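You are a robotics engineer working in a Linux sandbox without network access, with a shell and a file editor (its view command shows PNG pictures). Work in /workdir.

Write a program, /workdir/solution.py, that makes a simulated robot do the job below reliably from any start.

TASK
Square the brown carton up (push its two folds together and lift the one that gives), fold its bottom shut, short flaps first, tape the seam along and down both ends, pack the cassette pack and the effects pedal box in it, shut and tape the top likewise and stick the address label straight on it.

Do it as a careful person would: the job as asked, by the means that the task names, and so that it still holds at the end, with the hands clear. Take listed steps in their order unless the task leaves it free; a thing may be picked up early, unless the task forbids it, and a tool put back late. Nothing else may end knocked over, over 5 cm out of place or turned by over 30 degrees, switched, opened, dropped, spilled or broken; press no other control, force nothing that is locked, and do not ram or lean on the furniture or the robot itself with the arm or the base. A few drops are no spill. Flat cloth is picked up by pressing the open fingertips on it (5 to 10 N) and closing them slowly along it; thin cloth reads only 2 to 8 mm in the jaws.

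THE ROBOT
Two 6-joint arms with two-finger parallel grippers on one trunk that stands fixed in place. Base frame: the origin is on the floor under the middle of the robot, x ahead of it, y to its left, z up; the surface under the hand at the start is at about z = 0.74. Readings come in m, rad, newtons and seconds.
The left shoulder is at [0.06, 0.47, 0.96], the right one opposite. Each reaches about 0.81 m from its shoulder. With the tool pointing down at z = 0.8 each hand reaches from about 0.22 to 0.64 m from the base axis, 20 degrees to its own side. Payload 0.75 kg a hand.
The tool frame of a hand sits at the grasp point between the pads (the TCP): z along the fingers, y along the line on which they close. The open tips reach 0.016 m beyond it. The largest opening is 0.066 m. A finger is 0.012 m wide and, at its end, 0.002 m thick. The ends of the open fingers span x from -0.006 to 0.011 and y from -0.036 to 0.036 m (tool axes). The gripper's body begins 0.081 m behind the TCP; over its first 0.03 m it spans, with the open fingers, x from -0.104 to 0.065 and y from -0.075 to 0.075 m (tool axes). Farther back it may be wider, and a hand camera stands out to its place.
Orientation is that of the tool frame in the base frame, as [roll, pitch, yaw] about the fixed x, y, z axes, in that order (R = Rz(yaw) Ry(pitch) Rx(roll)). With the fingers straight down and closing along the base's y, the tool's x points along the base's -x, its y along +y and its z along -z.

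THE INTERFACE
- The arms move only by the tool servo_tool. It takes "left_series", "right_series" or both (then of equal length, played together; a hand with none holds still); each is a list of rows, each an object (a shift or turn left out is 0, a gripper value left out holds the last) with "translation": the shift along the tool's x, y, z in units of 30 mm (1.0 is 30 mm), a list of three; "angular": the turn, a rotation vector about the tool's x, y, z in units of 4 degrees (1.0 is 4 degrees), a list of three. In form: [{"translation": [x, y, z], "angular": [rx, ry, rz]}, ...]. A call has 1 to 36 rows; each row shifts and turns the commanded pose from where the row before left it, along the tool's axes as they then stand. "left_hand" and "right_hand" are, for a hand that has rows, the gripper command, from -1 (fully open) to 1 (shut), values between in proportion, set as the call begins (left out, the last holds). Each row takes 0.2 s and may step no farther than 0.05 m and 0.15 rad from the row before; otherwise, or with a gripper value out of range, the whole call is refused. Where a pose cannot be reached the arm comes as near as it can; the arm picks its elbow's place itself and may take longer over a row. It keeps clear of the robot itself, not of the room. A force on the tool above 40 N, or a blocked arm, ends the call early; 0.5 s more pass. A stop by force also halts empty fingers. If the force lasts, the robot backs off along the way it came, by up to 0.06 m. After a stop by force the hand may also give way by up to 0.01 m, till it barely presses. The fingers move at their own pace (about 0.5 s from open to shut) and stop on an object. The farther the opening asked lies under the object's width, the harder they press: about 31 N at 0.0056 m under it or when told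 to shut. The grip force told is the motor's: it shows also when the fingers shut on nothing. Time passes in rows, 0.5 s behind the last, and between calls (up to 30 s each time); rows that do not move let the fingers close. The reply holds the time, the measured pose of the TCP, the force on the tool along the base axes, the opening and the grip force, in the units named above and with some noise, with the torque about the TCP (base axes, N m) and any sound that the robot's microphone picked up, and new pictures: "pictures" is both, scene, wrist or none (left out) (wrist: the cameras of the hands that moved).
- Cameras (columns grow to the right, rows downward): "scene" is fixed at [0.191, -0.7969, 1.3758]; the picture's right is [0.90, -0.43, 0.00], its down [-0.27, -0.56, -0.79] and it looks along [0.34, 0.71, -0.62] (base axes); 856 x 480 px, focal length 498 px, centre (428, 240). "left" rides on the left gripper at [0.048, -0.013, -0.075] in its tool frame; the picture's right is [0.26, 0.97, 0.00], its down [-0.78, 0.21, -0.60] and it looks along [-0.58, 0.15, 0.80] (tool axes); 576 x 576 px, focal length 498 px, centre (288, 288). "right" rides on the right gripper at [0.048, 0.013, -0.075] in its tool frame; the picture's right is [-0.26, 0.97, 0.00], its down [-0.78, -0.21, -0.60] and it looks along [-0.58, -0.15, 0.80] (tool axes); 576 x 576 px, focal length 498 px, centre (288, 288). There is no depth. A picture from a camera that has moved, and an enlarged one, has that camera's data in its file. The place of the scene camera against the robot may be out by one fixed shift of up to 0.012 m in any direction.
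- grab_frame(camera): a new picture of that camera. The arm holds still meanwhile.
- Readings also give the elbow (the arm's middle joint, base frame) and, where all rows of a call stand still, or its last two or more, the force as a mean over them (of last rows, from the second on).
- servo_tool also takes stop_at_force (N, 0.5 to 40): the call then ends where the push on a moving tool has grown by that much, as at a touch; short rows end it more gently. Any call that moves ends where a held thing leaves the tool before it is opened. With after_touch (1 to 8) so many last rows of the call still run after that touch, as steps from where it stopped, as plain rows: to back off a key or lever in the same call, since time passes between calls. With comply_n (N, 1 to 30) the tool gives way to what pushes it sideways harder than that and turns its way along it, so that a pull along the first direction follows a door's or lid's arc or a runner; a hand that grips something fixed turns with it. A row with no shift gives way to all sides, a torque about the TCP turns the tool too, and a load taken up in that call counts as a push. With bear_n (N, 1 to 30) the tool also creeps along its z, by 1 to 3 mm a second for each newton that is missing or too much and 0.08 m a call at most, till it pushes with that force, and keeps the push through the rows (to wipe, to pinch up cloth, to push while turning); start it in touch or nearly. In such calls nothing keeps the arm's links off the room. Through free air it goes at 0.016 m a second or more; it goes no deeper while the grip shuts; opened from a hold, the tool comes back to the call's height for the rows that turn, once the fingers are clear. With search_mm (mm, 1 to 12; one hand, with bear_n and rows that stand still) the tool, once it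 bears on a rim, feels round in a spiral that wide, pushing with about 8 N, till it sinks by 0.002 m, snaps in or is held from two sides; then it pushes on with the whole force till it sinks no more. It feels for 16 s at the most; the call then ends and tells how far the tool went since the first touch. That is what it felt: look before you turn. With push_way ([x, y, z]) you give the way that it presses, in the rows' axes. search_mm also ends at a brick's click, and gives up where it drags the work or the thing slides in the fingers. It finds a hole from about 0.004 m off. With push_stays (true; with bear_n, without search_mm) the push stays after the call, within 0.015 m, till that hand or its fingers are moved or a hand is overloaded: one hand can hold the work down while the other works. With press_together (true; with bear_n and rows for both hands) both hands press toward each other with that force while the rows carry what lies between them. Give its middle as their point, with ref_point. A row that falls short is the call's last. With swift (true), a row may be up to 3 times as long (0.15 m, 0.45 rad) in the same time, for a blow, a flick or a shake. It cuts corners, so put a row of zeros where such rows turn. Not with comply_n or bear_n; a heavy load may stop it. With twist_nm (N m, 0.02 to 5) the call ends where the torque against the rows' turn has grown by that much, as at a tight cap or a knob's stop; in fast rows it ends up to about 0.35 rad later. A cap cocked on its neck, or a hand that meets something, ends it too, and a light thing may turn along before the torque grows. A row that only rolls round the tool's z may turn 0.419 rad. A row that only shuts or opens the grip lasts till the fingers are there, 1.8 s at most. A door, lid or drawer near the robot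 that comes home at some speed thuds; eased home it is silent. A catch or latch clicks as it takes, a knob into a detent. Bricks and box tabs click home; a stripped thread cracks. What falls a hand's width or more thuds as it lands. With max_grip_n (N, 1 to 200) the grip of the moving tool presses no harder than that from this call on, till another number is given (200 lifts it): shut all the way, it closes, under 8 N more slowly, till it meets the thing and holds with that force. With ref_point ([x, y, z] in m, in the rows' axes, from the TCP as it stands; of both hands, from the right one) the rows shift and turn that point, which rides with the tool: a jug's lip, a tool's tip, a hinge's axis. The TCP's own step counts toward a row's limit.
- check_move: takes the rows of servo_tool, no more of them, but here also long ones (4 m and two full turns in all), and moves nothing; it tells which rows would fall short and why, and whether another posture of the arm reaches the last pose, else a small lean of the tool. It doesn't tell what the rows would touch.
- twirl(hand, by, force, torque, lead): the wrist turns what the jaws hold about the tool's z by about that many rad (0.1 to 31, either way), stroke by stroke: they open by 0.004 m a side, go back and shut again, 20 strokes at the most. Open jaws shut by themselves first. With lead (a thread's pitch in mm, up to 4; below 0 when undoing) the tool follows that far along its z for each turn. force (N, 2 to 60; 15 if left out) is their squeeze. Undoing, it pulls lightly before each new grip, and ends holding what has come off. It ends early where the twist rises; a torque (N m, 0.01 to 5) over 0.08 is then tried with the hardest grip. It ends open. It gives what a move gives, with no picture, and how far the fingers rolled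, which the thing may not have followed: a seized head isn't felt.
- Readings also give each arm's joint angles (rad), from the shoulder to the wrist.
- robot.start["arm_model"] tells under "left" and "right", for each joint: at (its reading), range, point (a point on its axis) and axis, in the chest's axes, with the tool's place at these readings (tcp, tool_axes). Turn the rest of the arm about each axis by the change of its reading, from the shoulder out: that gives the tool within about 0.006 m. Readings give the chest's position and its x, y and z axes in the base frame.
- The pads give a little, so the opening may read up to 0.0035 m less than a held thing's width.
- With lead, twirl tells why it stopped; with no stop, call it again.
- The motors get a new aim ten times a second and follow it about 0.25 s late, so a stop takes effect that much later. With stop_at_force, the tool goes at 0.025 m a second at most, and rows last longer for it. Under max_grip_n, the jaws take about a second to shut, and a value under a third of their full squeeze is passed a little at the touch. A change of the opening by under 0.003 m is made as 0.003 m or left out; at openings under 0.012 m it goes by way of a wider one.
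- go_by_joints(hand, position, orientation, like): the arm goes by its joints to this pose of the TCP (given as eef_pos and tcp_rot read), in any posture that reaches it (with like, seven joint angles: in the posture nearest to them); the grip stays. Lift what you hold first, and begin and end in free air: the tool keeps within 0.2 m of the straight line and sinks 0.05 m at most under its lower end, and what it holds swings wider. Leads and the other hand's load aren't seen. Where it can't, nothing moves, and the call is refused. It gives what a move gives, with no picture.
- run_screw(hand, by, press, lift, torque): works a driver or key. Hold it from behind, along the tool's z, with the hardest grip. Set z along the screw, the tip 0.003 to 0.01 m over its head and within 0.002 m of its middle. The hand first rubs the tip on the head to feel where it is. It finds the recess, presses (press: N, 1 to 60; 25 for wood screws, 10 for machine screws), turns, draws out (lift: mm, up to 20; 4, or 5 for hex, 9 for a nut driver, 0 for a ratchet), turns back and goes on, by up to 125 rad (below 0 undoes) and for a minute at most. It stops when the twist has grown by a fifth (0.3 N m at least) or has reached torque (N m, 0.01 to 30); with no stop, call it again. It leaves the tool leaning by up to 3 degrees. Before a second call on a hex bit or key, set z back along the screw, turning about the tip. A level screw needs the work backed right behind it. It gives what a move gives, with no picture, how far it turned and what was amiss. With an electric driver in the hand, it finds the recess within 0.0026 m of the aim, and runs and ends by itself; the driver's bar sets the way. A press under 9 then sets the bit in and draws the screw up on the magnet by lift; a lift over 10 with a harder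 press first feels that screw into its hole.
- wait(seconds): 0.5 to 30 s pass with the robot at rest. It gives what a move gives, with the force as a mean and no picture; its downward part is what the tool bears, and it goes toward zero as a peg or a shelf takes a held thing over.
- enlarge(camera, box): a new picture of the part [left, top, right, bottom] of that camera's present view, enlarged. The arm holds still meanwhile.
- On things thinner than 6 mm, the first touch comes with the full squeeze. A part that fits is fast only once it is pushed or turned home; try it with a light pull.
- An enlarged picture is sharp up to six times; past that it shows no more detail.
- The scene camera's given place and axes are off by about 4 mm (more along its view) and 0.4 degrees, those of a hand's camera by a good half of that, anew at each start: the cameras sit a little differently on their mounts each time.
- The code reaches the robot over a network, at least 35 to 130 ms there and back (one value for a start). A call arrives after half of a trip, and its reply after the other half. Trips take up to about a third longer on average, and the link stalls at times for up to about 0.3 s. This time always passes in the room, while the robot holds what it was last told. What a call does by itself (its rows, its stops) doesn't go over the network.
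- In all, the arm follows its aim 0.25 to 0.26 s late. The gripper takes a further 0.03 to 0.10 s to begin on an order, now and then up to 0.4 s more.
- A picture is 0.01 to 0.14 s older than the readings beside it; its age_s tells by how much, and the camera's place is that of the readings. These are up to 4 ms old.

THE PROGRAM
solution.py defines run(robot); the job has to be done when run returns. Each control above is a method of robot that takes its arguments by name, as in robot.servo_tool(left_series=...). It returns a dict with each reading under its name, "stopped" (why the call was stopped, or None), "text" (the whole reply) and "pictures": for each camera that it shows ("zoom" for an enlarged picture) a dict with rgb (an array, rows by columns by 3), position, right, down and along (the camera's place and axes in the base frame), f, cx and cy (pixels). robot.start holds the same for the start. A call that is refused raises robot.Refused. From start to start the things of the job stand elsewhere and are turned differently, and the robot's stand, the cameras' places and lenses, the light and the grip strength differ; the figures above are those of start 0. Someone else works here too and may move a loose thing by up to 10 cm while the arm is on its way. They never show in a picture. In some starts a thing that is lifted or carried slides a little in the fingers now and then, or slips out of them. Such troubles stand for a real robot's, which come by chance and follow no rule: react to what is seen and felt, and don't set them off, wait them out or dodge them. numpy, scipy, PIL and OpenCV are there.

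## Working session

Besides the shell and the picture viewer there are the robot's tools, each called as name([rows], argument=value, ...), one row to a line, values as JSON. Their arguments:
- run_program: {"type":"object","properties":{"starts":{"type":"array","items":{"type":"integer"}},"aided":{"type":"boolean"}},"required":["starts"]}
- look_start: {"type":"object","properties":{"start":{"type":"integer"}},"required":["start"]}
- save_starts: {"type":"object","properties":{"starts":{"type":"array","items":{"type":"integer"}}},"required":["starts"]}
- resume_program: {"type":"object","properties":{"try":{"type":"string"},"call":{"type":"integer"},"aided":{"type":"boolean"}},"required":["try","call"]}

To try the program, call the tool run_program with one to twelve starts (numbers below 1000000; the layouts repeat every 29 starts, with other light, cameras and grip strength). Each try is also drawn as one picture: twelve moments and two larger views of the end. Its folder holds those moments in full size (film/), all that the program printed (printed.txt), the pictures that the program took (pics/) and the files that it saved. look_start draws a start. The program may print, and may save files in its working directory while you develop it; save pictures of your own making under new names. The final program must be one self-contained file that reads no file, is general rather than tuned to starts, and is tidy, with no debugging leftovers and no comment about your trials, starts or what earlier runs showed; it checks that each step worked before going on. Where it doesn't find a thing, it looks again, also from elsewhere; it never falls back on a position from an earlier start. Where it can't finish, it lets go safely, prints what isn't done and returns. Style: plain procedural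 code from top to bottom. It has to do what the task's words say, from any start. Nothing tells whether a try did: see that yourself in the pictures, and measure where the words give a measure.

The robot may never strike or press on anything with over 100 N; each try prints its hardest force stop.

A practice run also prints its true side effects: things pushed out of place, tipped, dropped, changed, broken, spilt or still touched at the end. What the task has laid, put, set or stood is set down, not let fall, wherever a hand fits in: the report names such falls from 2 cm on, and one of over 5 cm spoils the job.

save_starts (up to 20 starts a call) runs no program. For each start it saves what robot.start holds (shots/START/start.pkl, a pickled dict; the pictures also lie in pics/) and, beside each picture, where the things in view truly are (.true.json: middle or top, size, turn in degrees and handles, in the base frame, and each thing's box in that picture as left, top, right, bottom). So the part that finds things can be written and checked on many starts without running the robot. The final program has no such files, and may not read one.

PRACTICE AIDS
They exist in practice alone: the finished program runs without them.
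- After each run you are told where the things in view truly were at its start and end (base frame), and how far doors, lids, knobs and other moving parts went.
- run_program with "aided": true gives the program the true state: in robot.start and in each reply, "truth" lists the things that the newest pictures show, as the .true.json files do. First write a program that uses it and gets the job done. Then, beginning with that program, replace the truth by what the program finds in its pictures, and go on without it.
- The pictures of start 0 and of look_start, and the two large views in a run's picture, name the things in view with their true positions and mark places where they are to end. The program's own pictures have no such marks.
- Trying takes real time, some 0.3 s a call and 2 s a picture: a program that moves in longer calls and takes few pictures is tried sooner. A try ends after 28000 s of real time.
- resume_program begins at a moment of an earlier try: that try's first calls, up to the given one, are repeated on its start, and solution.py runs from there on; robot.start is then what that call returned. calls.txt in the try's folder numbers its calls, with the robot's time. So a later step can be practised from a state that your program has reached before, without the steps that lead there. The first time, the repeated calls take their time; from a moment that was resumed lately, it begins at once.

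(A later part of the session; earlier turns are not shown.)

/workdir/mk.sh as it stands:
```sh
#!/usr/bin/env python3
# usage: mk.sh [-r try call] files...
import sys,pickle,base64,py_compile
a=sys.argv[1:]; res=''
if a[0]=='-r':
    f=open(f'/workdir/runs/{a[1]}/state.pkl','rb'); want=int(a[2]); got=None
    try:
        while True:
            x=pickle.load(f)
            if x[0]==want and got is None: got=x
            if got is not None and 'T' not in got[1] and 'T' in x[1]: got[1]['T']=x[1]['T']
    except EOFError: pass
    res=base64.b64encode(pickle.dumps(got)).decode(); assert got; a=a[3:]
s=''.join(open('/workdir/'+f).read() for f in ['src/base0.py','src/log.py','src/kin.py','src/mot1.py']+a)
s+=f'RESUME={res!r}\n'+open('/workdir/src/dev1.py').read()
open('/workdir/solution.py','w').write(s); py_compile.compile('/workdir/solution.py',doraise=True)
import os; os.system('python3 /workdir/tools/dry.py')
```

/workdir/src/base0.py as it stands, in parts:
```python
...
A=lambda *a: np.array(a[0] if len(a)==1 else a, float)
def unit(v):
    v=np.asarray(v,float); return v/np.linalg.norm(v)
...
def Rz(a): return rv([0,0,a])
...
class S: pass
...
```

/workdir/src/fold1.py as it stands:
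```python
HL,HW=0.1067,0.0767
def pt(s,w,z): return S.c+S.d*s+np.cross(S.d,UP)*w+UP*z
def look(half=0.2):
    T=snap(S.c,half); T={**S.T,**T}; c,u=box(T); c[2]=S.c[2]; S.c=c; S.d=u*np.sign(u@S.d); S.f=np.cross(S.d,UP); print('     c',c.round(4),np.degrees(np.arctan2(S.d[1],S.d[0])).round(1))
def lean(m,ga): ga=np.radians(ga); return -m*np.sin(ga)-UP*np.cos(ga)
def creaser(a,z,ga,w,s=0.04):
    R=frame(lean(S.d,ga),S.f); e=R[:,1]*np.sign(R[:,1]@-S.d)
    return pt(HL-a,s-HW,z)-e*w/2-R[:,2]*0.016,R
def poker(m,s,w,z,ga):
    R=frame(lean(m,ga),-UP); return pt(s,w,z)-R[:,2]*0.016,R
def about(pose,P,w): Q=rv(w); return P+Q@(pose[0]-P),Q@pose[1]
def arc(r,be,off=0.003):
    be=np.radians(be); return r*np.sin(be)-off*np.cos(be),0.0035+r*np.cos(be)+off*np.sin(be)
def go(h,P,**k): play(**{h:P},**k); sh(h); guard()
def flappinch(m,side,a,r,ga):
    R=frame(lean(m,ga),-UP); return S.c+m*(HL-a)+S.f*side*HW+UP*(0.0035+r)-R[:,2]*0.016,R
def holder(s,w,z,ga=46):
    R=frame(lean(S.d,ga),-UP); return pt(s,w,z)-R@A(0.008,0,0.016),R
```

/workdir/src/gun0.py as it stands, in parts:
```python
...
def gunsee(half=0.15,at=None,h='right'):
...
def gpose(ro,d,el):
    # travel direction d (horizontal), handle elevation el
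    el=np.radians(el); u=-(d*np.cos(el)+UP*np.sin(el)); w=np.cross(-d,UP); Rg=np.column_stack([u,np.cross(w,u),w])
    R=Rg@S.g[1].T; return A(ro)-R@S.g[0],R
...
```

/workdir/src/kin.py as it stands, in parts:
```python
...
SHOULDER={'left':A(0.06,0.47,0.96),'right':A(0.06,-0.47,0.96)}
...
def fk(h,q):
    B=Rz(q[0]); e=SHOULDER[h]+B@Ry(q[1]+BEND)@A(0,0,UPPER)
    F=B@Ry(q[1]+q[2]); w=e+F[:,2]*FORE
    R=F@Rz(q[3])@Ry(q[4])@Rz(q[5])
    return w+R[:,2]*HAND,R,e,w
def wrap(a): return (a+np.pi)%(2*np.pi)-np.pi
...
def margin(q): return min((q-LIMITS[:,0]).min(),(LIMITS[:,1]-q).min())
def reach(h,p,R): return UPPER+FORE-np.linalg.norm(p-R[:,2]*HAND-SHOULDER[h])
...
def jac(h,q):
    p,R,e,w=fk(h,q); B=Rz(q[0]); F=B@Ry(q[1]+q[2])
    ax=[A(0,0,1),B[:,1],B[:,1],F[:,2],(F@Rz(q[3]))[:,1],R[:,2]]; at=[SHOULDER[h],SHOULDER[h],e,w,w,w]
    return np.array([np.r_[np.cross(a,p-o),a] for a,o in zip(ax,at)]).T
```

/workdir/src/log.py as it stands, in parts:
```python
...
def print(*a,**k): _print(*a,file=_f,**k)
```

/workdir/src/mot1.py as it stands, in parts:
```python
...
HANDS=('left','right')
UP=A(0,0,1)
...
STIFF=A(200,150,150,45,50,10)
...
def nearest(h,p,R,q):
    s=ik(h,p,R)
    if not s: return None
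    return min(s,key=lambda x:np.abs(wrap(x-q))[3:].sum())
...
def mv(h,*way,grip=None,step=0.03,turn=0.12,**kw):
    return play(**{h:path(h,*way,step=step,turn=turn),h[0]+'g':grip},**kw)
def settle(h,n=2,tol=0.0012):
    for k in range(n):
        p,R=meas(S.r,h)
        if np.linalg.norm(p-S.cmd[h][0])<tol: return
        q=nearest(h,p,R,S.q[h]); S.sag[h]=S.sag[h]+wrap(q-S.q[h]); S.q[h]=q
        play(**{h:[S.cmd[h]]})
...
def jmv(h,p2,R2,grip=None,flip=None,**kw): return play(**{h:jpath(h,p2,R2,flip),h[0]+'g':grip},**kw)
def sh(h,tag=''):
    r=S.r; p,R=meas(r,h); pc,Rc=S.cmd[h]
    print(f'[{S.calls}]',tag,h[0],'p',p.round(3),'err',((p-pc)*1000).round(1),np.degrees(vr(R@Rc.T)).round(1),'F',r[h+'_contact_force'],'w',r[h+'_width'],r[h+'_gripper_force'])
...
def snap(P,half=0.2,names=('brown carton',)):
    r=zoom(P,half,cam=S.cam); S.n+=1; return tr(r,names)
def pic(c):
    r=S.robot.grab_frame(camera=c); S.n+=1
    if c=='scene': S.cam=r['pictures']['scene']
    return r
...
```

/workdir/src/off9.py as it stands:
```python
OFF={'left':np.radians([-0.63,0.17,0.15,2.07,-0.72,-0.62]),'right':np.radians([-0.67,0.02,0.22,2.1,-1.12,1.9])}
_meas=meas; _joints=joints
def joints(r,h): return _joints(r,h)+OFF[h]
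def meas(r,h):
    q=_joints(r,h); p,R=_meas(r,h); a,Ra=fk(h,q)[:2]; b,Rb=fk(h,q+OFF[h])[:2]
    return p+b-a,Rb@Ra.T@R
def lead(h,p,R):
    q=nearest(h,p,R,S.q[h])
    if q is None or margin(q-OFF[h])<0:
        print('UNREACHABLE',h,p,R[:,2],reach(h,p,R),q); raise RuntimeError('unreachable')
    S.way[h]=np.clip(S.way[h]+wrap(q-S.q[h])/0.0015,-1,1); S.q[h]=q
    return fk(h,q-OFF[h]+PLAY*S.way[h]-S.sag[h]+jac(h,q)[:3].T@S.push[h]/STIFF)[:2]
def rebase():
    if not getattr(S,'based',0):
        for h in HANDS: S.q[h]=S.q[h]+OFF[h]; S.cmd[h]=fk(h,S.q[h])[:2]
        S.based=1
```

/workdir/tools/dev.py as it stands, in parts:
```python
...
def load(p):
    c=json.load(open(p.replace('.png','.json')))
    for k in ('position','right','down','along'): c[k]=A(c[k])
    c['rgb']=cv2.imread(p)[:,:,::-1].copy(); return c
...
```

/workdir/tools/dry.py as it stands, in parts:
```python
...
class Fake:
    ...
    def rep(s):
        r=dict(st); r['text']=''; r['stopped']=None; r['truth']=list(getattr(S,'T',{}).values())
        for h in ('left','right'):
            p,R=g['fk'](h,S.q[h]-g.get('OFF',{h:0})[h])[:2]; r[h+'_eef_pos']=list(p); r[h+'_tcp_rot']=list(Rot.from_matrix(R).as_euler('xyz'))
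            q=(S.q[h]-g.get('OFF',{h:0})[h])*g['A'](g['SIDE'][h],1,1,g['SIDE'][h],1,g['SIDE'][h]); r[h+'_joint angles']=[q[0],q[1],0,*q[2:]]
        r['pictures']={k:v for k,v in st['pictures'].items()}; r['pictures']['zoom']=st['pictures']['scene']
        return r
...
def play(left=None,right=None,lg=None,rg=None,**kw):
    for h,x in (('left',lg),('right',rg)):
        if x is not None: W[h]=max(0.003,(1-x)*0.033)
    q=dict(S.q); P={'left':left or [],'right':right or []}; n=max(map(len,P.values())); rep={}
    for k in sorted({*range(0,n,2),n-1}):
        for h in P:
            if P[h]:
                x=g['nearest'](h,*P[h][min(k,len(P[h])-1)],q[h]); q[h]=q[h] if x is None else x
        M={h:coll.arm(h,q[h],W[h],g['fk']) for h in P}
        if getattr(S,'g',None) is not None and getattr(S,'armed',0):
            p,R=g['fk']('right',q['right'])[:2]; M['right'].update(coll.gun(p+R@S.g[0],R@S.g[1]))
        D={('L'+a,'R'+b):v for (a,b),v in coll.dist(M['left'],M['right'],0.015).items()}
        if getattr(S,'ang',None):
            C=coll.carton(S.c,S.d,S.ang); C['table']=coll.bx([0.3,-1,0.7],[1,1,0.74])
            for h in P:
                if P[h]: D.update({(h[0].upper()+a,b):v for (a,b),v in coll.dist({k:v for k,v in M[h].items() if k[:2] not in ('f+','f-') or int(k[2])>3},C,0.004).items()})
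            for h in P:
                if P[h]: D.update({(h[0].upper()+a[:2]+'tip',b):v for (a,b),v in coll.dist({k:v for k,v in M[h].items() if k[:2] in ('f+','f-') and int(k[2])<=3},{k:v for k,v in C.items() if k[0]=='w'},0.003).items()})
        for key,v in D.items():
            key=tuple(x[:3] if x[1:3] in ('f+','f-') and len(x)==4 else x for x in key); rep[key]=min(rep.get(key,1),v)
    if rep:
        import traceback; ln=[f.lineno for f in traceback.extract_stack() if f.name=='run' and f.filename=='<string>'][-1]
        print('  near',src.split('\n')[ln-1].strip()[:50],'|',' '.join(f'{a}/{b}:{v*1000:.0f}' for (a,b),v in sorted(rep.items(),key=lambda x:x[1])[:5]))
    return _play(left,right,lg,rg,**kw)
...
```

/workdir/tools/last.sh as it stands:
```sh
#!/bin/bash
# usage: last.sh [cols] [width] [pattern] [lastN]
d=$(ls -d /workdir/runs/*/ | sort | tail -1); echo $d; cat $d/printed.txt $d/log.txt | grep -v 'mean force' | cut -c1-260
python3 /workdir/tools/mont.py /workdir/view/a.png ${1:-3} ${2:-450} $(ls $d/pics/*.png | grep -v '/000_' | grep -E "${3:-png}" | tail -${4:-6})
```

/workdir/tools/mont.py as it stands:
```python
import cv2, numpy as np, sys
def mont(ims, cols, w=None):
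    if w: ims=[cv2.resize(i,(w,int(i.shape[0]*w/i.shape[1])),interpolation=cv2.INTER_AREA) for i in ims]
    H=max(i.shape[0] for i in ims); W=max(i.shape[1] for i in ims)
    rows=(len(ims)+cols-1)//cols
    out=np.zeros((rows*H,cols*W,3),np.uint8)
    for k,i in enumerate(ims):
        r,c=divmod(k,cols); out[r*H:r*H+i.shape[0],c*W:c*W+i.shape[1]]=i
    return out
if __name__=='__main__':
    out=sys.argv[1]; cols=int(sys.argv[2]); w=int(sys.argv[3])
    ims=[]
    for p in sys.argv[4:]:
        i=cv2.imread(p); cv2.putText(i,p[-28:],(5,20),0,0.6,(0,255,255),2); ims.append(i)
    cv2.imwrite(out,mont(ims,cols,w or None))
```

```bash
cd /workdir; cat > src/mot2.py <<'EOF'
PLAY=A(0.0028,0.015,0.008,0.003,0.0045,0.0038); STIFF=A(190,180,200,35,60,9)
def droop(h,q):
    p,R,e,w=fk(h,q); t=jac(h,q).T@np.r_[-UP,np.cross(R[:,2]*0.1,UP)]
    return -t*A(0,0.018,0.017,0.08,0.045,0)-A(0,0.019*(e-SHOULDER[h])@Rz(q[0])[:,0]+0.007,0,0,0,0)
def ensure():
    if not hasattr(S,'F'):
        S.F={h:np.zeros(3) for h in HANDS}; S.at={h:A(0,0,0.016) for h in HANDS}; S.load={h:(0.0,np.zeros(3)) for h in HANDS}; S.bend={h:np.zeros(6) for h in HANDS}; S.synced={h:0 for h in HANDS}
def lead(h,p,R,F=None):
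    ensure(); q=nearest(h,p,R,S.q[h])
    if q is None or margin(q-OFF[h])<0:
        print('UNREACHABLE',h,p,R[:,2],reach(h,p,R),q); raise RuntimeError('unreachable')
    if F is not None: S.F[h]=A(F)
    J=jac(h,q); m,com=S.load[h]
    bend=J.T@np.r_[S.F[h],np.cross(R@S.at[h],S.F[h])]/STIFF
    S.way[h]=np.clip(S.way[h]+(wrap(q-S.q[h])+0.15*(bend-S.bend[h]))/0.0015,-1,1); S.q[h]=q; S.bend[h]=bend
    carry=J.T@np.r_[UP*m,np.cross(R@com,UP*m)]/STIFF
    return fk(h,q-OFF[h]+PLAY*S.way[h]-S.sag[h]+bend+carry+droop(h,q)*S.synced[h])[:2]
_play1=play
def play(**k):
    r=_play1(**k)
    for h in HANDS: S.cmd[h]=S.cmd[h][:2]
    return r
def sync(h):
    ensure(); p,R=_meas(S.r,h); p=p+UP*0.008
    S.r=S.robot.go_by_joints(hand=h,position=[float(x) for x in p],orientation=[float(x) for x in Rot.from_matrix(R).as_euler('xyz')],like=S.r[h+'_joint angles'])
    S.sent[h]=(p,R); S.sag[h]*=0; S.synced[h]=1; S.cmd[h]=meas(S.r,h); S.q[h]=nearest(h,*S.cmd[h],S.q[h])
def push(h,F,n=4):
    ensure(); F0=S.F[h]; return [(*S.cmd[h],F0+(A(F)-F0)*k/n) for k in range(1,n+1)]
EOF
cat > src/tape0.py <<'EOF'
def rp(s,z,w=0): return pt(s,w,0.005+z)
def gway(K,step=0.005):
    # rows of s, z, elevation, force along d, force up
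    K=A(K); out=[]
    for a,b in zip(K,K[1:]):
        n=int(max(1,np.ceil(max(np.hypot(*(b-a)[:2])/step,abs(b[2]-a[2])/4,np.hypot(*(b-a)[3:])/2.5))))
        for k in range(1,n+1):
            x=a+(b-a)*k/n; out.append((*gpose(rp(x[0],x[1]),S.d,x[2]),S.d*x[3]+UP*x[4]))
    return out
def gm(*K,step=0.005,left=None):
    S.at['right']=S.g[0]; play(right=gway([S.k,*K],step),left=left); S.k=K[-1]; gs(K[-1])
def gs(tag=''):
    p,R=meas(S.r,'right'); ro=p+R@S.g[0]-S.c-UP*0.005; u=(R@S.g[1])[:,0]; F=A(S.r['right_contact_force']); L=A(S.r['left_contact_force'])
    print(f'[{S.calls}]',A(tag).round(3),'roller s,w,z',(A(ro@S.d,ro@S.f,ro[2])*1000).round(1),'el',np.degrees(np.arctan2(-u[2],-u@S.d)).round(1),'F',A(F@S.d,F@S.f,F[2]).round(1),'L',A(L@S.d,L@S.f,L[2]).round(1))
def see():
    g=S.g; gunsee(0.2); S.g=g; look(); pic('left')
def side(z,s=0.06,w=0.058,k=1.0,ga=58): return poker(unit(S.d+S.f*k),s,w,z,ga)
def corner(e,a0,a1,el0,el1,F,T=2.0,n=4):
    out=[]
    for t in np.linspace(0,1,n+1):
        a=np.radians(a0+(a1-a0)*t); c,s=np.cos(a),np.sin(a); out.append((e-c*0.0115,s*0.0115,el0+(el1-el0)*t,F*c+T*s,-F*s+T*c))
    return out
EOF
cat > exp/t10.py <<'EOF'
def run(robot):
    E=0.1085; r=0.0115; sync('right'); S.load['right']=(3.5,S.g[0]*0.45); S.k=(-0.17,0.025,80,0,0)
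    mv('right',gpose(rp(-0.17,0.025),S.d,80))
    gm((-0.15,-0.02,88,0,0),(-0.135,-0.055,88,0,0),step=0.01); settle('right'); gunsee(0.2); gs(S.k)
    gm((-E-r,-0.055,88,0,0))
    gm((-E-r,-0.055,88,7,0),left=push('left',-S.d*5-UP*3))
    gm((-E-r,-0.03,88,7,2))
    gm((-E-r,0,88,7,2)); look()
    gm(*corner(-E,0,90,88,84,7),left=push('left',-S.d*2))
    gm((-0.05,r,76,2,-8)); gm((0.01,r,72,2,-8)); look()
    mv('left',holder(0.06,0,0.01),holder(0.075,0,0.025),holder(0.12,0.0,0.035),step=0.006); S.F['left']*=0; sync('left')
    jmv('left',*side(0.04,0.08,0.08),grip=1); mv('left',side(0.012,0.06,0.045)); settle('left')
    mv('left',side(0.005,0.06,0.045),step=0.005); play(left=push('left',-UP*18)); sh('left')
    gm((0.06,r,58,2,-8)); gm((E,r,45,2,-8))
    gm(*corner(E,90,180,45,40,7),left=push('left',S.d*5-UP*18)); look()
    gm((E+r,-0.025,35,-7,-2)); gm((E+r,-0.055,30,-7,-2)); look()
EOF
./mk.sh -r 065_start9 192 src/off9.py src/mot2.py src/fold0.py src/fold1.py src/gun0.py src/tape0.py exp/t10.py
```

```text
DRY FAIL []
  File "<string>", line 408, in run
  File "<string>", line 374, in run
    return _play(left,right,lg,rg,**kw)
TypeError: play() takes 0 positional arguments but 4 were given
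```

```bash
cd /workdir; python3 - <<'EOF'
import re
s=open('src/mot2.py').read().replace("def play(**k):\n    r=_play1(**k)","def play(*a,**k):\n    r=_play1(*a,**k)"); open('src/mot2.py','w').write(s)
s=open('tools/dry.py').read().replace("*P[h][min(k,len(P[h])-1)],q[h])","*P[h][min(k,len(P[h])-1)][:2],q[h])").replace("list(getattr(S,'T',{}).values())","[t for t in getattr(S,'T',{}).values() if t['name']!='red tape gun' or not getattr(S,'armed',0)]"); open('tools/dry.py','w').write(s)
EOF
./mk.sh -r 065_start9 192 src/off9.py src/mot2.py src/fold0.py src/fold1.py src/gun0.py src/tape0.py exp/t10.py | cut -c1-300
```

```text
  near gm((-E-r,-0.055,88,7,0),left=push('left',-S.d*5-UP | Lf+/A:2 Lf-/A:2
  near gm(*corner(-E,0,90,88,84,7),left=push('left',-S.d* | Lf+/A:2 Lf-/A:2
  near jmv('left',*side(0.04,0.08,0.08),grip=1); mv('left | Lf+tip/wA:-1 Lf-tip/wA:-0
  near mv('left',side(0.005,0.06,0.045),step=0.005); play | Lf+tip/wfar:1
  near mv('left',side(0.005,0.06,0.045),step=0.005); play | Lf+tip/wfar:1
  near gm((0.06,r,58,2,-8)); gm((E,r,45,2,-8)) | Lbody/Rplate:14
  near gm(*corner(E,90,180,45,40,7),left=push('left',S.d* | Lf+tip/wfar:1 Lbody/Rplate:10 Lbody/Rroll:15
  near gm((E+r,-0.025,35,-7,-2)); gm((E+r,-0.055,30,-7,-2 | Lbody/Rplate:10 Lbody/Rroll:15 Lbody/Rroll3:15 Lbody/Rroll2:15
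  near gm((E+r,-0.025,35,-7,-2)); gm((E+r,-0.055,30,-7,-2 | Lbody/Rplate:10 Lbody/Rroll:15 Lbody/Rroll2:15 Lbody/Rroll3:15
dry ok
```

resume_program(try="065_start9", call=192, aided=true)

```text
start 9: the program ran to its end; ended at 475 s after 24 calls; force stops 0; side effects: post carton is still touched; post carton right is still touched; post carton back is still touched; post gun is still touched; picture: runs/072_start9/film.png
truly, at the start (base frame, m): brown carton middle [0.49, -0.055, 0.742], turned -90.0 degrees; cassette pack middle [0.548, 0.108, 0.775], turned 164.0 degrees; brown carton inside top [0.445, -0.055, 0.818], turned -90.0 degrees; effects pedal box middle [0.387, 0.18, 0.764], turned -94.0 degrees; address label middle [0.62, 0.24, 0.815], turned -90.0 degrees; brown carton back bottom flap middle [0.401, -0.205, 0.751], turned to 0.0 degrees (shut 90.0, open 0.0); brown carton front bottom flap middle [0.401, -0.055, 0.742], turned to 0.0 degrees (shut 90.0, open 0.0); brown carton back wall middle [0.49, -0.205, 0.751], turned to 178.0 degrees (shut 90.0, open 0.0); brown carton left bottom flap middle [0.405, -0.025, 0.748], turned to 0.0 degrees (shut 90.0, open 0.0); brown carton left wall middle [0.49, -0.025, 0.748], turned to 2.0 degrees (shut 90.0, open 0.0); brown carton back top flap middle [0.579, -0.205, 0.751], turned to 0.0 degrees (shut 90.0, open 0.0); brown carton front top flap middle [0.579, -0.055, 0.742], turned to 0.0 degrees (shut 90.0, open 0.0); brown carton left top flap middle [0.575, -0.025, 0.748], turned to 0.0 degrees (shut 90.0, open 0.0); label feeder middle [0.646, 0.24, 0.777], turned -90.0 degrees; red tape gun middle [0.529, -0.486, 0.769], turned 10.0 degrees
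truly, at the end (base frame, m): brown carton middle [0.317, 0.082, 0.88], turned 155.0 degrees; cassette pack middle [0.551, 0.159, 0.775], turned 172.0 degrees; brown carton inside top [0.268, 0.02, 0.921], turned 155.0 degrees; effects pedal box middle [0.387, 0.18, 0.764], turned -94.0 degrees; address label middle [0.62, 0.24, 0.815], turned -90.0 degrees; red tape gun middle [0.349, 0.027, 1.075], turned -35.0 degrees; brown carton front bottom flap middle [0.277, 0.066, 0.946], turned to 54.8 degrees (shut 90.0, open 0.0); brown carton left wall middle [0.376, -0.03, 0.925], turned to 92.4 degrees (shut 90.0, open 0.0); brown carton left bottom flap middle [0.326, -0.009, 0.953], turned to 88.7 degrees (shut 90.0, open 0.0); brown carton left top flap middle [0.406, -0.045, 0.847], turned to 1.2 degrees (shut 90.0, open 0.0); brown carton right bottom flap middle [0.214, 0.047, 0.897], turned to 88.8 degrees (shut 90.0, open 0.0); brown carton right wall middle [0.199, 0.052, 0.838], turned to 92.4 degrees (shut 90.0, open 0.0); brown carton back wall middle [0.258, -0.06, 0.883], turned to 87.6 degrees (shut 90.0, open 0.0); brown carton back bottom flap middle [0.243, -0.02, 0.951], turned to 51.5 degrees (shut 90.0, open 0.0); brown carton back top flap middle [0.29, -0.075, 0.802], turned to 0.8 degrees (shut 90.0, open 0.0); label feeder middle [0.646, 0.24, 0.777], turned -90.0 degrees
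truly, parts that move: brown carton back bottom flap turns from 90 (shut) to 0 (open) degrees: 0 at the start, 0 to 90.3 on the way, 51.5 at the end; brown carton front bottom flap turns from 90 (shut) to 0 (open) degrees: 0 at the start, 0 to 90.3 on the way, 54.8 at the end; brown carton back wall turns from 90 (shut) to 0 (open) degrees: 178 at the start, 87.6 to 178 on the way, 87.6 at the end; brown carton left bottom flap turns from 90 (shut) to 0 (open) degrees: 0 at the start, 0 to 90 on the way, 88.7 at the end; brown carton left wall turns from 90 (shut) to 0 (open) degrees: 2 at the start, 2 to 92.4 on the way, 92.4 at the end; brown carton back top flap turns from 90 (shut) to 0 (open) degrees: 0 at the start, 0 to 4.9 on the way, 0.8 at the end; brown carton front top flap turns from 90 (shut) to 0 (open) degrees: 0 at the start, 0 to 0 on the way, 0 at the end; brown carton left top flap turns from 90 (shut) to 0 (open) degrees: 0 at the start, 0 to 1.2 on the way, 1.2 at the end
```

```bash
cd /workdir; tools/last.sh 2 856 . 2
```

```text
/workdir/runs/072_start9/
[195] [-0.135 -0.055 88.     0.     0.   ] roller s,w,z [-134.     3.8  -49.8] el 88.4 F [-1.4  2.1 -2. ] L [ 0.  -0.4 12. ]
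   roller [ 0.538 -0.241  0.856] u [ 0.   -0.03 -1.  ] w [-0.78 -0.63  0.02] in tool [142.  34. 119.] rot psi 41.5 yaw 0.0 roll -0.4
[198] [-0.135 -0.055 88.     0.     0.   ] roller s,w,z [-131.1   -2.7  -61.7] el 88.6 F [-2.6  8.  -3. ] L [-0.6 -0.4 12.3]
[199] [-0.12  -0.055 88.     0.     0.   ] roller s,w,z [-120.5   -2.7  -63.1] el 88.1 F [-4.1  7.1 -2.8] L [-0.2  0.2 13.2]
[200] [-0.12  -0.055 88.     7.     0.   ] roller s,w,z [-92.8  -1.9 -61.5] el 93.3 F [-6.3  7.9 -3.1] L [-0.1 -1.2 11.9]
   text: ['heard: rip']
[201] [-0.12 -0.03 88.    7.    2.  ] roller s,w,z [-92.4   0.  -30.9] el 93.3 F [-5.5  2.1 -8.4] L [-1.8  0.3 13.1]
   text: ['heard: rip']
[202] [-0.12  0.   88.    7.    2.  ] roller s,w,z [-92.3   2.6  -1.5] el 93.3 F [-4.8  0.2 -8.7] L [-1.6 -0.6 15. ]
   T[203]: brown carton [0.513, -0.082, 0.866] yaw 129.0 tilt 90 | bb=90 bt=0 bw=92 fb=90 lb=90 lw=88 rb=90 rw=88 
     c [ 0.452 -0.129  0.913] 129.0
[204] [-0.108  0.012 84.     2.    -7.   ] roller s,w,z [-96.6 -11.  -14.6] el 86.1 F [-2.7  8.4 -1.8] L [-4.6 -0.7  8. ]
[205] [-0.05   0.012 76.     2.    -8.   ] roller s,w,z [-47.1 -14.5 -17.5] el 77.0 F [-3.5  5.5 -2.7] L [-2.6  0.1  8.7]
   text: ['heard: rip']
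[206] [ 0.01   0.012 72.     2.    -8.   ] roller s,w,z [  9.8 -12.  -10.2] el 72.8 F [-4.5 -6.6 -6.3] L [-2.3 -0.6  8.3]
   T[207]: brown carton [0.436, 0.017, 0.866] yaw 130.0 tilt 90 | bb=90 bt=0 bw=92 fb=90 lb=90 lw=88 rb=90 rw=88 
     c [ 0.3755 -0.0305  0.913 ] 130.0
   text: ['heard: rip']
   text: ['heard: snap']
[215]  l p [0.357 0.071 0.873] err [-16.1  13.3 -53. ] [ 6.7  1.6 -2.4] F [1.1, -0.3, 1.6] w 0.0 26.1
[216] [ 0.06   0.012 58.     2.    -8.   ] roller s,w,z [30.1  6.5  9.8] el 55.7 F [-16.9  -0.4  -0.2] L [2.7 8.4 1.5]
UNREACHABLE right [0.2519 0.1248 1.089 ] [ 0.8635  0.1359 -0.4857] -0.005455936753983481 None
Traceback (most recent call last):
  File "solution.py", line 408, in run
    try: _run(p)
         ~~~~^^^
  File "solution.py", line 385, in run
    gm((0.06,r,58,2,-8)); gm((E,r,45,2,-8))
                          ~~^^^^^^^^^^^^^^^
  File "solution.py", line 360, in gm
    S.at['right']=S.g[0]; play(right=gway([S.k,*K],step),left=left); S.k=K[-1]; gs(K[-1])
                          ~~~~^^^^^^^^^^^^^^^^^^^^^^^^^^^^^^^^^^^^^
  File "solution.py", line 247, in play
    r=_play1(*a,**k)
  File "solution.py", line 115, in play
    nxt={h:lead(h,*p[min(k,len(p)-1)]) for h,p in paths.items()}
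           ~~~~^^^^^^^^^^^^^^^^^^^^^^^
  File "solution.py", line 238, in lead
    print('UNREACHABLE',h,p,R[:,2],reach(h,p,R),q); raise RuntimeError('unreachable')
                                                    ^^^^^^^^^^^^^^^^^^^^^^^^^^^^^^^^^
RuntimeError: unreachable
```

View /workdir/view/a.png

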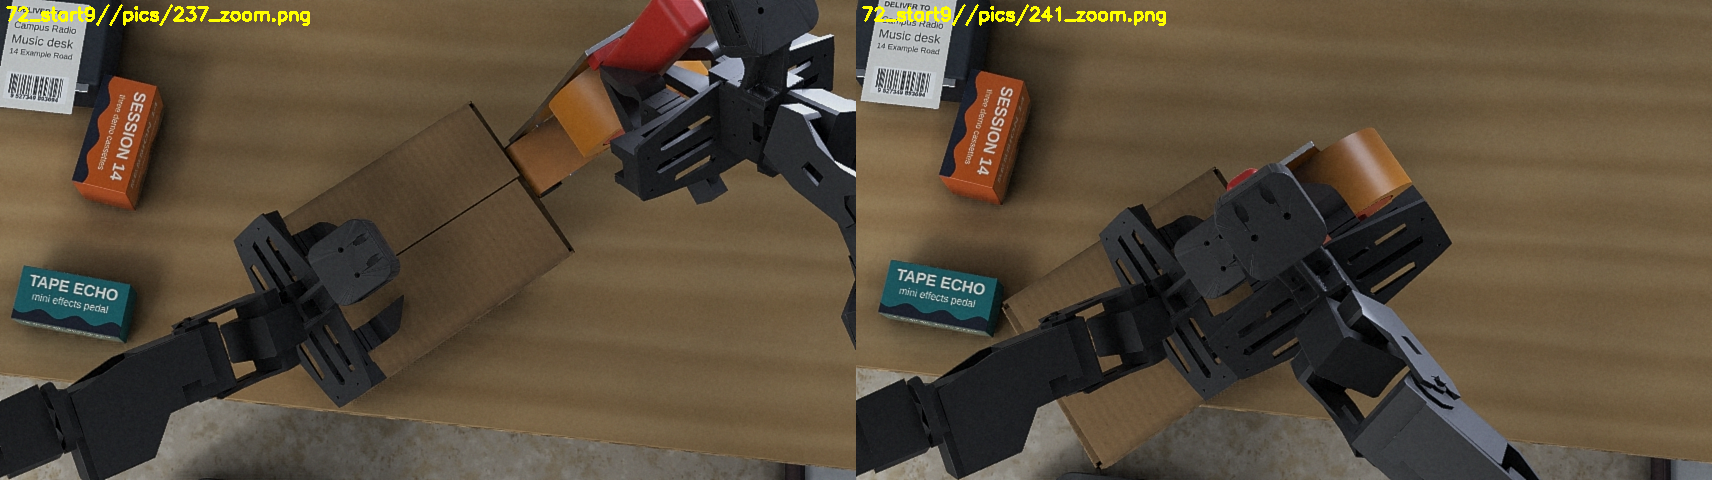

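```bash
cd /workdir; cat > exp/t11.py <<'EOF'
def run(robot):
    ensure(); z=-0.0005; r=0.0115; S.k=(0.01,z,72,0,0)
    gm((0.01,z,45,0,0)); gm((0.02,z,45,0,0)); gm((0.02,r+0.005,45,0,0)); gm((0.04,r+0.005,45,0,0)); snap(rp(0,0),0.12)
    s=0.04
    for el in (52,59,66,73,80,87):
        gm((s,r+0.005,el,0,0)); s+=0.008; gm((s,r+0.005,el,0,0))
    gm((s,r+0.03,60,0,0),(0.11,0.05,45,0,0)); snap(rp(0,0),0.12)
EOF
./mk.sh -r 068_start9 211 src/off9.py src/mot2.py src/fold0.py src/fold1.py src/gun0.py src/tape0.py exp/t11.py | cut -c1-300
```

```text
dry ok
```

resume_program(try="068_start9", call=211, aided=true)

```text
start 9: the program ran to its end; ended at 486 s after 19 calls; force stops 0; side effects: post carton front bottom is still touched; post gun is still touched; picture: runs/073_start9/film.png
truly, at the start (base frame, m): brown carton middle [0.49, -0.055, 0.742], turned -90.0 degrees; cassette pack middle [0.548, 0.108, 0.775], turned 164.0 degrees; brown carton inside top [0.445, -0.055, 0.818], turned -90.0 degrees; effects pedal box middle [0.387, 0.18, 0.764], turned -94.0 degrees; address label middle [0.62, 0.24, 0.815], turned -90.0 degrees; brown carton back bottom flap middle [0.401, -0.205, 0.751], turned to 0.0 degrees (shut 90.0, open 0.0); brown carton front bottom flap middle [0.401, -0.055, 0.742], turned to 0.0 degrees (shut 90.0, open 0.0); brown carton back wall middle [0.49, -0.205, 0.751], turned to 178.0 degrees (shut 90.0, open 0.0); brown carton left bottom flap middle [0.405, -0.025, 0.748], turned to 0.0 degrees (shut 90.0, open 0.0); brown carton left wall middle [0.49, -0.025, 0.748], turned to 2.0 degrees (shut 90.0, open 0.0); brown carton back top flap middle [0.579, -0.205, 0.751], turned to 0.0 degrees (shut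 90.0, open 0.0); brown carton front top flap middle [0.579, -0.055, 0.742], turned to 0.0 degrees (shut 90.0, open 0.0); brown carton left top flap middle [0.575, -0.025, 0.748], turned to 0.0 degrees (shut 90.0, open 0.0); label feeder middle [0.646, 0.24, 0.777], turned -90.0 degrees; red tape gun middle [0.529, -0.486, 0.769], turned 10.0 degrees
truly, at the end (base frame, m): brown carton middle [0.519, -0.09, 0.866], turned 129.0 degrees; cassette pack middle [0.551, 0.159, 0.775], turned 172.0 degrees; brown carton inside top [0.459, -0.139, 0.911], turned 129.0 degrees; effects pedal box middle [0.387, 0.18, 0.764], turned -94.0 degrees; address label middle [0.62, 0.24, 0.815], turned -90.0 degrees; brown carton right bottom flap middle [0.414, -0.084, 0.913], turned to 90.0 degrees (shut 90.0, open 0.0); brown carton front bottom flap middle [0.489, -0.114, 0.917], turned to 90.3 degrees (shut 90.0, open 0.0); red tape gun middle [0.339, 0.001, 1.103], turned -52.0 degrees; brown carton right wall middle [0.39, -0.054, 0.866], turned to 88.4 degrees (shut 90.0, open 0.0); brown carton back bottom flap middle [0.427, -0.16, 0.917], turned to 90.3 degrees (shut 90.0, open 0.0); brown carton left bottom flap middle [0.502, -0.19, 0.913], turned to 90.0 degrees (shut 90.0, open 0.0); brown carton back wall middle [0.397, -0.184, 0.866], turned to 91.6 degrees (shut 90.0, open 0.0); brown carton right top flap middle [0.391, -0.054, 0.782], turned to -0.0 degrees (shut 90.0, open 0.0); brown carton left wall middle [0.525, -0.22, 0.866], turned to 88.4 degrees (shut 90.0, open 0.0); brown carton back top flap middle [0.397, -0.184, 0.778], turned to 0.4 degrees (shut 90.0, open 0.0); label feeder middle [0.646, 0.24, 0.777], turned -90.0 degrees
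truly, parts that move: brown carton back bottom flap turns from 90 (shut) to 0 (open) degrees: 0 at the start, 0 to 90.3 on the way, 90.3 at the end; brown carton front bottom flap turns from 90 (shut) to 0 (open) degrees: 0 at the start, 0 to 90.3 on the way, 90.3 at the end; brown carton back wall turns from 90 (shut) to 0 (open) degrees: 178 at the start, 91.5 to 178 on the way, 91.6 at the end; brown carton left bottom flap turns from 90 (shut) to 0 (open) degrees: 0 at the start, 0 to 90 on the way, 90 at the end; brown carton left wall turns from 90 (shut) to 0 (open) degrees: 2 at the start, 2 to 88.5 on the way, 88.4 at the end; brown carton back top flap turns from 90 (shut) to 0 (open) degrees: 0 at the start, 0 to 0.5 on the way, 0.4 at the end; brown carton front top flap turns from 90 (shut) to 0 (open) degrees: 0 at the start, 0 to 0 on the way, 0 at the end; brown carton left top flap turns from 90 (shut) to 0 (open) degrees: 0 at the start, 0 to 0 on the way, 0 at the end
```

```bash
cd /workdir; tools/last.sh 2 856 . 2
```

```text
/workdir/runs/073_start9/
[212] [ 0.01 -0.   45.    0.    0.  ] roller s,w,z [10.9  3.2 10.1] el 43.4 F [-2.9 -4.5 -2.2] L [-2.6  1.  14.3]
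[213] [ 0.02 -0.   45.    0.    0.  ] roller s,w,z [18.9  2.1 10. ] el 42.9 F [-3.7 -5.3 -1.1] L [-2.4  0.6 14.2]
[214] [ 0.02   0.016 45.     0.     0.   ] roller s,w,z [25.2  1.2 15.8] el 44.0 F [-0.6 -0.5 -7.7] L [-1.8  0.2 14.4]
[215] [ 0.04   0.016 45.     0.     0.   ] roller s,w,z [44.3  0.9 18.8] el 43.9 F [-4.7 -5.6 -6.5] L [-2.5  0.8 14.3]
   T[216]: brown carton [0.519, -0.09, 0.866] yaw 129.0 tilt 90 | bb=90 bt=0 bw=92 fb=90 lb=90 lw=88 rb=90 rw=88 
[217] [ 0.04   0.016 52.     0.     0.   ] roller s,w,z [43.4  1.2 12.9] el 50.3 F [ 4.8  7.6 -3.3] L [-2.2  1.6 14.7]
[218] [ 0.048  0.016 52.     0.     0.   ] roller s,w,z [52.   0.1 17.1] el 51.0 F [-4.2 -5.8 -7.1] L [-1.3  0.2 14.3]
[219] [ 0.048  0.016 59.     0.     0.   ] roller s,w,z [50.5  0.6 12.9] el 57.4 F [ 3.5  6.5 -2.8] L [-1.2  0.1 14.4]
[220] [ 0.056  0.016 59.     0.     0.   ] roller s,w,z [60.3  0.4 16.8] el 58.1 F [-3.6 -6.2 -6.4] L [-1.1  0.6 14.6]
[221] [ 0.056  0.016 66.     0.     0.   ] roller s,w,z [59.4 -0.1 12.4] el 64.8 F [ 4.6  6.6 -2.8] L [-0.9 -0.1 14.8]
[222] [ 0.064  0.016 66.     0.     0.   ] roller s,w,z [67.7 -0.3 17.5] el 65.2 F [-2.9 -5.5 -6. ] L [-1.2  0.5 15.1]
[223] [ 0.064  0.016 73.     0.     0.   ] roller s,w,z [65.5  0.4 12.5] el 71.5 F [ 3.3  7.7 -2.9] L [ 0.5 -0.8 14.2]
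[224] [ 0.072  0.016 73.     0.     0.   ] roller s,w,z [74.9 -1.2 15.4] el 71.9 F [-3.4 -5.5 -6.3] L [-1.3 -0.5 14.6]
[225] [ 0.072  0.016 80.     0.     0.   ] roller s,w,z [71.7  0.4 12.7] el 78.4 F [ 2.9  7.  -2. ] L [-0.1  0.2 13.5]
[226] [ 0.08   0.016 80.     0.     0.   ] roller s,w,z [81.8 -0.1 16.1] el 79.0 F [-2.6 -6.1 -7.3] L [-0.9 -0.8 15.1]
   text: ['heard: snap, rip']
[227] [ 0.08   0.016 87.     0.     0.   ] roller s,w,z [79.3  0.1 12.9] el 85.5 F [ 2.4  7.6 -1.5] L [-1.3 -0.1 15.2]
[228] [ 0.088  0.016 87.     0.     0.   ] roller s,w,z [89.  -0.4 15.8] el 86.0 F [-1.6 -4.7 -7.5] L [-0.2  0.2 15. ]
[229] [ 0.11  0.05 45.    0.    0.  ] roller s,w,z [117.4  -1.7  48.5] el 44.1 F [-5.9 -6.7 -7.6] L [-0.3  0.4 13.8]
   T[230]: brown carton [0.519, -0.09, 0.866] yaw 129.0 tilt 90 | bb=90 bt=0 bw=92 fb=90 lb=90 lw=88 rb=90 rt=-0 rw=88 
```

View /workdir/view/a.png

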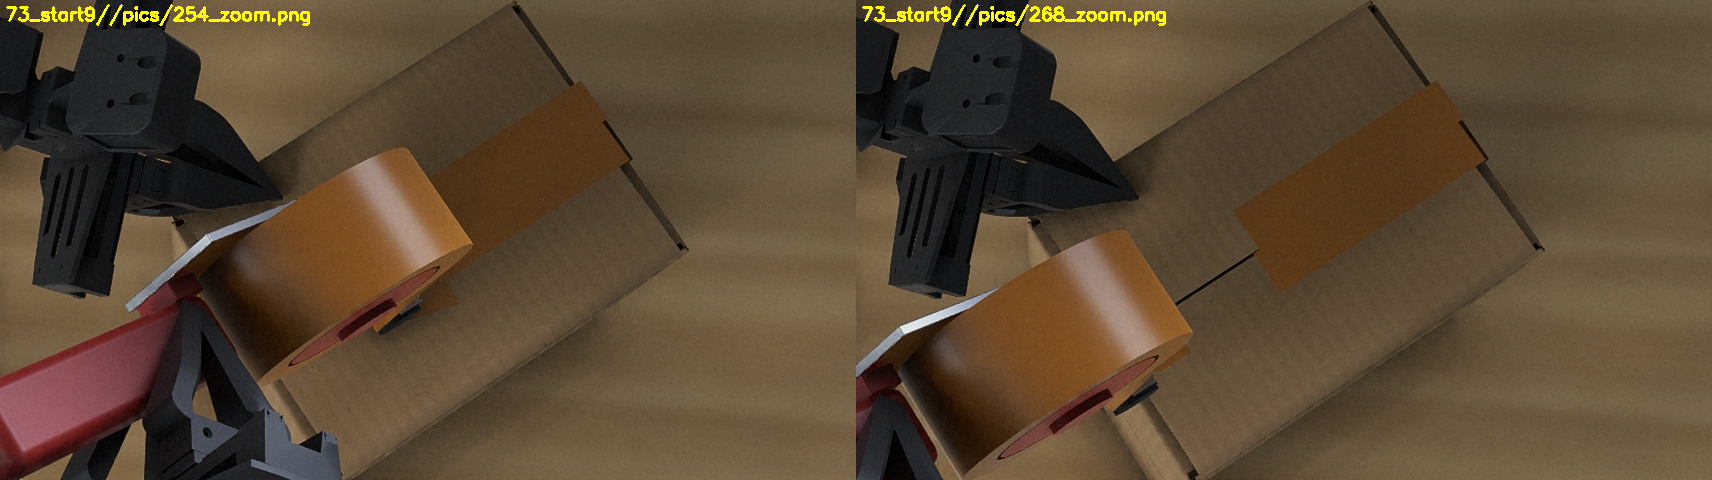

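```bash
cd /workdir; cat > exp/t12.py <<'EOF'
def run(robot):
    ensure(); z=-0.002; r=0.0115+0.008; S.k=(0.01,z,72,0,0)
    gm((0.012,z,60,0,0)); gm((0.012,r,60,0,0),(0.025,r,60,0,0)); gm((0.025,z,60,0,0)); gm((0.035,z,60,0,0))
    gm((0.035,r,60,0,0),(0.068,r,60,0,0)); gm((0.068,z,60,0,0)); gm((0.08,z,60,0,0)); gm((0.08,r,60,0,0),(0.11,r,55,0,0)); snap(rp(0,0),0.12)
    s=0.11
    for el in (70,80,90,100,110,120):
        gm((s,r+0.005,el,0,0)); s+=0.004; gm((s,r+0.005,el,0,0))
    gm((0.11,0.05,45,0,0)); snap(rp(0,0),0.12)
EOF
./mk.sh -r 068_start9 211 src/off9.py src/mot2.py src/fold0.py src/fold1.py src/gun0.py src/tape0.py exp/t12.py | cut -c1-300
```

```text
dry ok
```

resume_program(try="068_start9", call=211, aided=true)

```text
start 9: the program ran to its end; ended at 497 s after 23 calls; force stops 0; side effects: post carton front bottom is still touched; post gun is still touched; picture: runs/074_start9/film.png
truly, at the start (base frame, m): brown carton middle [0.49, -0.055, 0.742], turned -90.0 degrees; cassette pack middle [0.548, 0.108, 0.775], turned 164.0 degrees; brown carton inside top [0.445, -0.055, 0.818], turned -90.0 degrees; effects pedal box middle [0.387, 0.18, 0.764], turned -94.0 degrees; address label middle [0.62, 0.24, 0.815], turned -90.0 degrees; brown carton back bottom flap middle [0.401, -0.205, 0.751], turned to 0.0 degrees (shut 90.0, open 0.0); brown carton front bottom flap middle [0.401, -0.055, 0.742], turned to 0.0 degrees (shut 90.0, open 0.0); brown carton back wall middle [0.49, -0.205, 0.751], turned to 178.0 degrees (shut 90.0, open 0.0); brown carton left bottom flap middle [0.405, -0.025, 0.748], turned to 0.0 degrees (shut 90.0, open 0.0); brown carton left wall middle [0.49, -0.025, 0.748], turned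 to 2.0 degrees (shut 90.0, open 0.0); brown carton back top flap middle [0.579, -0.205, 0.751], turned to 0.0 degrees (shut 90.0, open 0.0); brown carton front top flap middle [0.579, -0.055, 0.742], turned to 0.0 degrees (shut 90.0, open 0.0); brown carton left top flap middle [0.575, -0.025, 0.748], turned to 0.0 degrees (shut 90.0, open 0.0); label feeder middle [0.646, 0.24, 0.777], turned -90.0 degrees; red tape gun middle [0.529, -0.486, 0.769], turned 10.0 degrees
truly, at the end (base frame, m): brown carton middle [0.519, -0.09, 0.866], turned 129.0 degrees; cassette pack middle [0.551, 0.159, 0.775], turned 172.0 degrees; brown carton inside top [0.459, -0.139, 0.911], turned 129.0 degrees; effects pedal box middle [0.387, 0.18, 0.764], turned -94.0 degrees; address label middle [0.62, 0.24, 0.815], turned -90.0 degrees; brown carton right bottom flap middle [0.414, -0.084, 0.913], turned to 90.0 degrees (shut 90.0, open 0.0); brown carton front bottom flap middle [0.489, -0.114, 0.917], turned to 90.3 degrees (shut 90.0, open 0.0); red tape gun middle [0.34, 0.0, 1.101], turned -52.0 degrees; brown carton right wall middle [0.39, -0.054, 0.866], turned to 88.4 degrees (shut 90.0, open 0.0); brown carton back bottom flap middle [0.427, -0.16, 0.917], turned to 90.3 degrees (shut 90.0, open 0.0); brown carton left bottom flap middle [0.502, -0.19, 0.913], turned to 90.0 degrees (shut 90.0, open 0.0); brown carton back wall middle [0.397, -0.184, 0.866], turned to 91.6 degrees (shut 90.0, open 0.0); brown carton right top flap middle [0.391, -0.054, 0.782], turned to -0.0 degrees (shut 90.0, open 0.0); brown carton left wall middle [0.525, -0.22, 0.866], turned to 88.4 degrees (shut 90.0, open 0.0); brown carton back top flap middle [0.397, -0.184, 0.778], turned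 to 0.5 degrees (shut 90.0, open 0.0); label feeder middle [0.646, 0.24, 0.777], turned -90.0 degrees
truly, parts that move: brown carton back bottom flap turns from 90 (shut) to 0 (open) degrees: 0 at the start, 0 to 90.3 on the way, 90.3 at the end; brown carton front bottom flap turns from 90 (shut) to 0 (open) degrees: 0 at the start, 0 to 90.3 on the way, 90.3 at the end; brown carton back wall turns from 90 (shut) to 0 (open) degrees: 178 at the start, 91.6 to 178 on the way, 91.6 at the end; brown carton left bottom flap turns from 90 (shut) to 0 (open) degrees: 0 at the start, 0 to 90 on the way, 90 at the end; brown carton left wall turns from 90 (shut) to 0 (open) degrees: 2 at the start, 2 to 88.4 on the way, 88.4 at the end; brown carton back top flap turns from 90 (shut) to 0 (open) degrees: 0 at the start, 0 to 0.5 on the way, 0.5 at the end; brown carton front top flap turns from 90 (shut) to 0 (open) degrees: 0 at the start, 0 to 0 on the way, 0 at the end; brown carton left top flap turns from 90 (shut) to 0 (open) degrees: 0 at the start, 0 to 0 on the way, 0 at the end
```

```bash
cd /workdir; tools/last.sh 2 856 . 2
```

```text
/workdir/runs/074_start9/
[212] [ 0.012 -0.002 60.     0.     0.   ] roller s,w,z [10.6  4.7 11.3] el 58.1 F [-1.9 -4.8 -1. ] L [-3.1  1.1 13.9]
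[213] [ 0.025  0.02  60.     0.     0.   ] roller s,w,z [29.3 -1.2 22.3] el 59.2 F [-2.9 -6.2 -5.7] L [-2.3  0.6 14.3]
   text: ['heard: rip']
[214] [ 0.025 -0.002 60.     0.     0.   ] roller s,w,z [23.5  6.  11.3] el 57.3 F [1.9 1.  6. ] L [-1.7  0.2 14.4]
[215] [ 0.035 -0.002 60.     0.     0.   ] roller s,w,z [29.6  5.2 11.6] el 57.3 F [-3.9 -4.9 -1.4] L [-2.4  0.8 14.3]
[216] [ 0.068  0.02  60.     0.     0.   ] roller s,w,z [72.2 -1.1 20.6] el 59.1 F [-4.1 -5.3 -6.9] L [-2.   1.5 14.8]
   text: ['heard: rip']
[217] [ 0.068 -0.002 60.     0.     0.   ] roller s,w,z [64.8  6.5 11. ] el 56.7 F [3.  2.5 8.1] L [ 0.3 -0.2 13.4]
   text: ['heard: rip']
[218] [ 0.08  -0.002 60.     0.     0.   ] roller s,w,z [74.2  4.9 11.2] el 57.0 F [-4.  -4.7  0.1] L [ 2.2 -1.2 14.5]
[219] [ 0.11  0.02 55.    0.    0.  ] roller s,w,z [113.8  -1.3  17.6] el 54.0 F [-5.5 -4.7 -6.6] L [ 1.8  0.3 12.6]
   T[220]: brown carton [0.519, -0.09, 0.866] yaw 129.0 tilt 90 | bb=90 bt=0 bw=92 fb=90 lb=90 lw=88 rb=90 rt=-0 rw=88 
[221] [ 0.11   0.024 70.     0.     0.   ] roller s,w,z [112.6  -0.2  18.3] el 68.1 F [ 4.3  7.2 -2.2] L [ 1.9 -0.5 13.3]
[222] [ 0.114  0.024 70.     0.     0.   ] roller s,w,z [118.4  -0.7  24.2] el 68.8 F [-3.1 -3.7 -5.3] L [ 0.5  0.2 13.2]
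[223] [ 0.114  0.024 80.     0.     0.   ] roller s,w,z [114.8  -1.   18.4] el 78.3 F [ 3.6  8.2 -1.7] L [ 1.2  0.2 13.7]
[224] [ 0.118  0.024 80.     0.     0.   ] roller s,w,z [120.   -2.2  19.9] el 78.5 F [-1.6 -4.  -6.8] L [ 1.7 -1.  14.2]
[225] [ 0.118  0.024 90.     0.     0.   ] roller s,w,z [117.8  -0.5  17.5] el 88.2 F [ 2.4  8.5 -0.9] L [ 1.2  0.3 13. ]
[226] [ 0.122  0.024 90.     0.     0.   ] roller s,w,z [123.8  -1.   18.2] el 88.7 F [-1.6 -4.  -7.3] L [ 1.  -1.  13.3]
[227] [  0.122   0.024 100.      0.      0.   ] roller s,w,z [121.2  -1.1  18.1] el 98.6 F [ 1.7  6.8 -2.4] L [ 0.2 -0.5 14.7]
[228] [  0.126   0.024 100.      0.      0.   ] roller s,w,z [125.7   0.8  19.5] el 98.7 F [ 0.4  4.6 -3.1] L [ 1.3 -0.1 14.4]
[229] [  0.126   0.024 110.      0.      0.   ] roller s,w,z [124.1  -0.1  17.9] el 108.7 F [ 0.4  4.2 -2.3] L [ 0.9  0.1 13.2]
[230] [  0.13    0.024 110.      0.      0.   ] roller s,w,z [128.   -1.9  16.3] el 108.7 F [-1.5  3.4 -3.9] L [ 1.6 -0.8 13.3]
[231] [  0.13    0.024 120.      0.      0.   ] roller s,w,z [125.3  -2.1  22.3] el 118.5 F [ 0.6  0.5 -1.8] L [ 0.3 -0.7 14.2]
[232] [  0.134   0.024 120.      0.      0.   ] roller s,w,z [130.6  -2.4  21.6] el 118.8 F [-1.1  3.4 -2.4] L [ 1.  -0.1 14.2]
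[233] [ 0.11  0.05 45.    0.    0.  ] roller s,w,z [116.2  -1.6  47.5] el 44.1 F [-5.9 -6.5 -7.2] L [ 0.9  0.1 14.4]
   T[234]: brown carton [0.519, -0.09, 0.866] yaw 129.0 tilt 90 | bb=90 bt=0 bw=92 fb=90 lb=90 lw=88 rb=90 rt=-0 rw=88 
```

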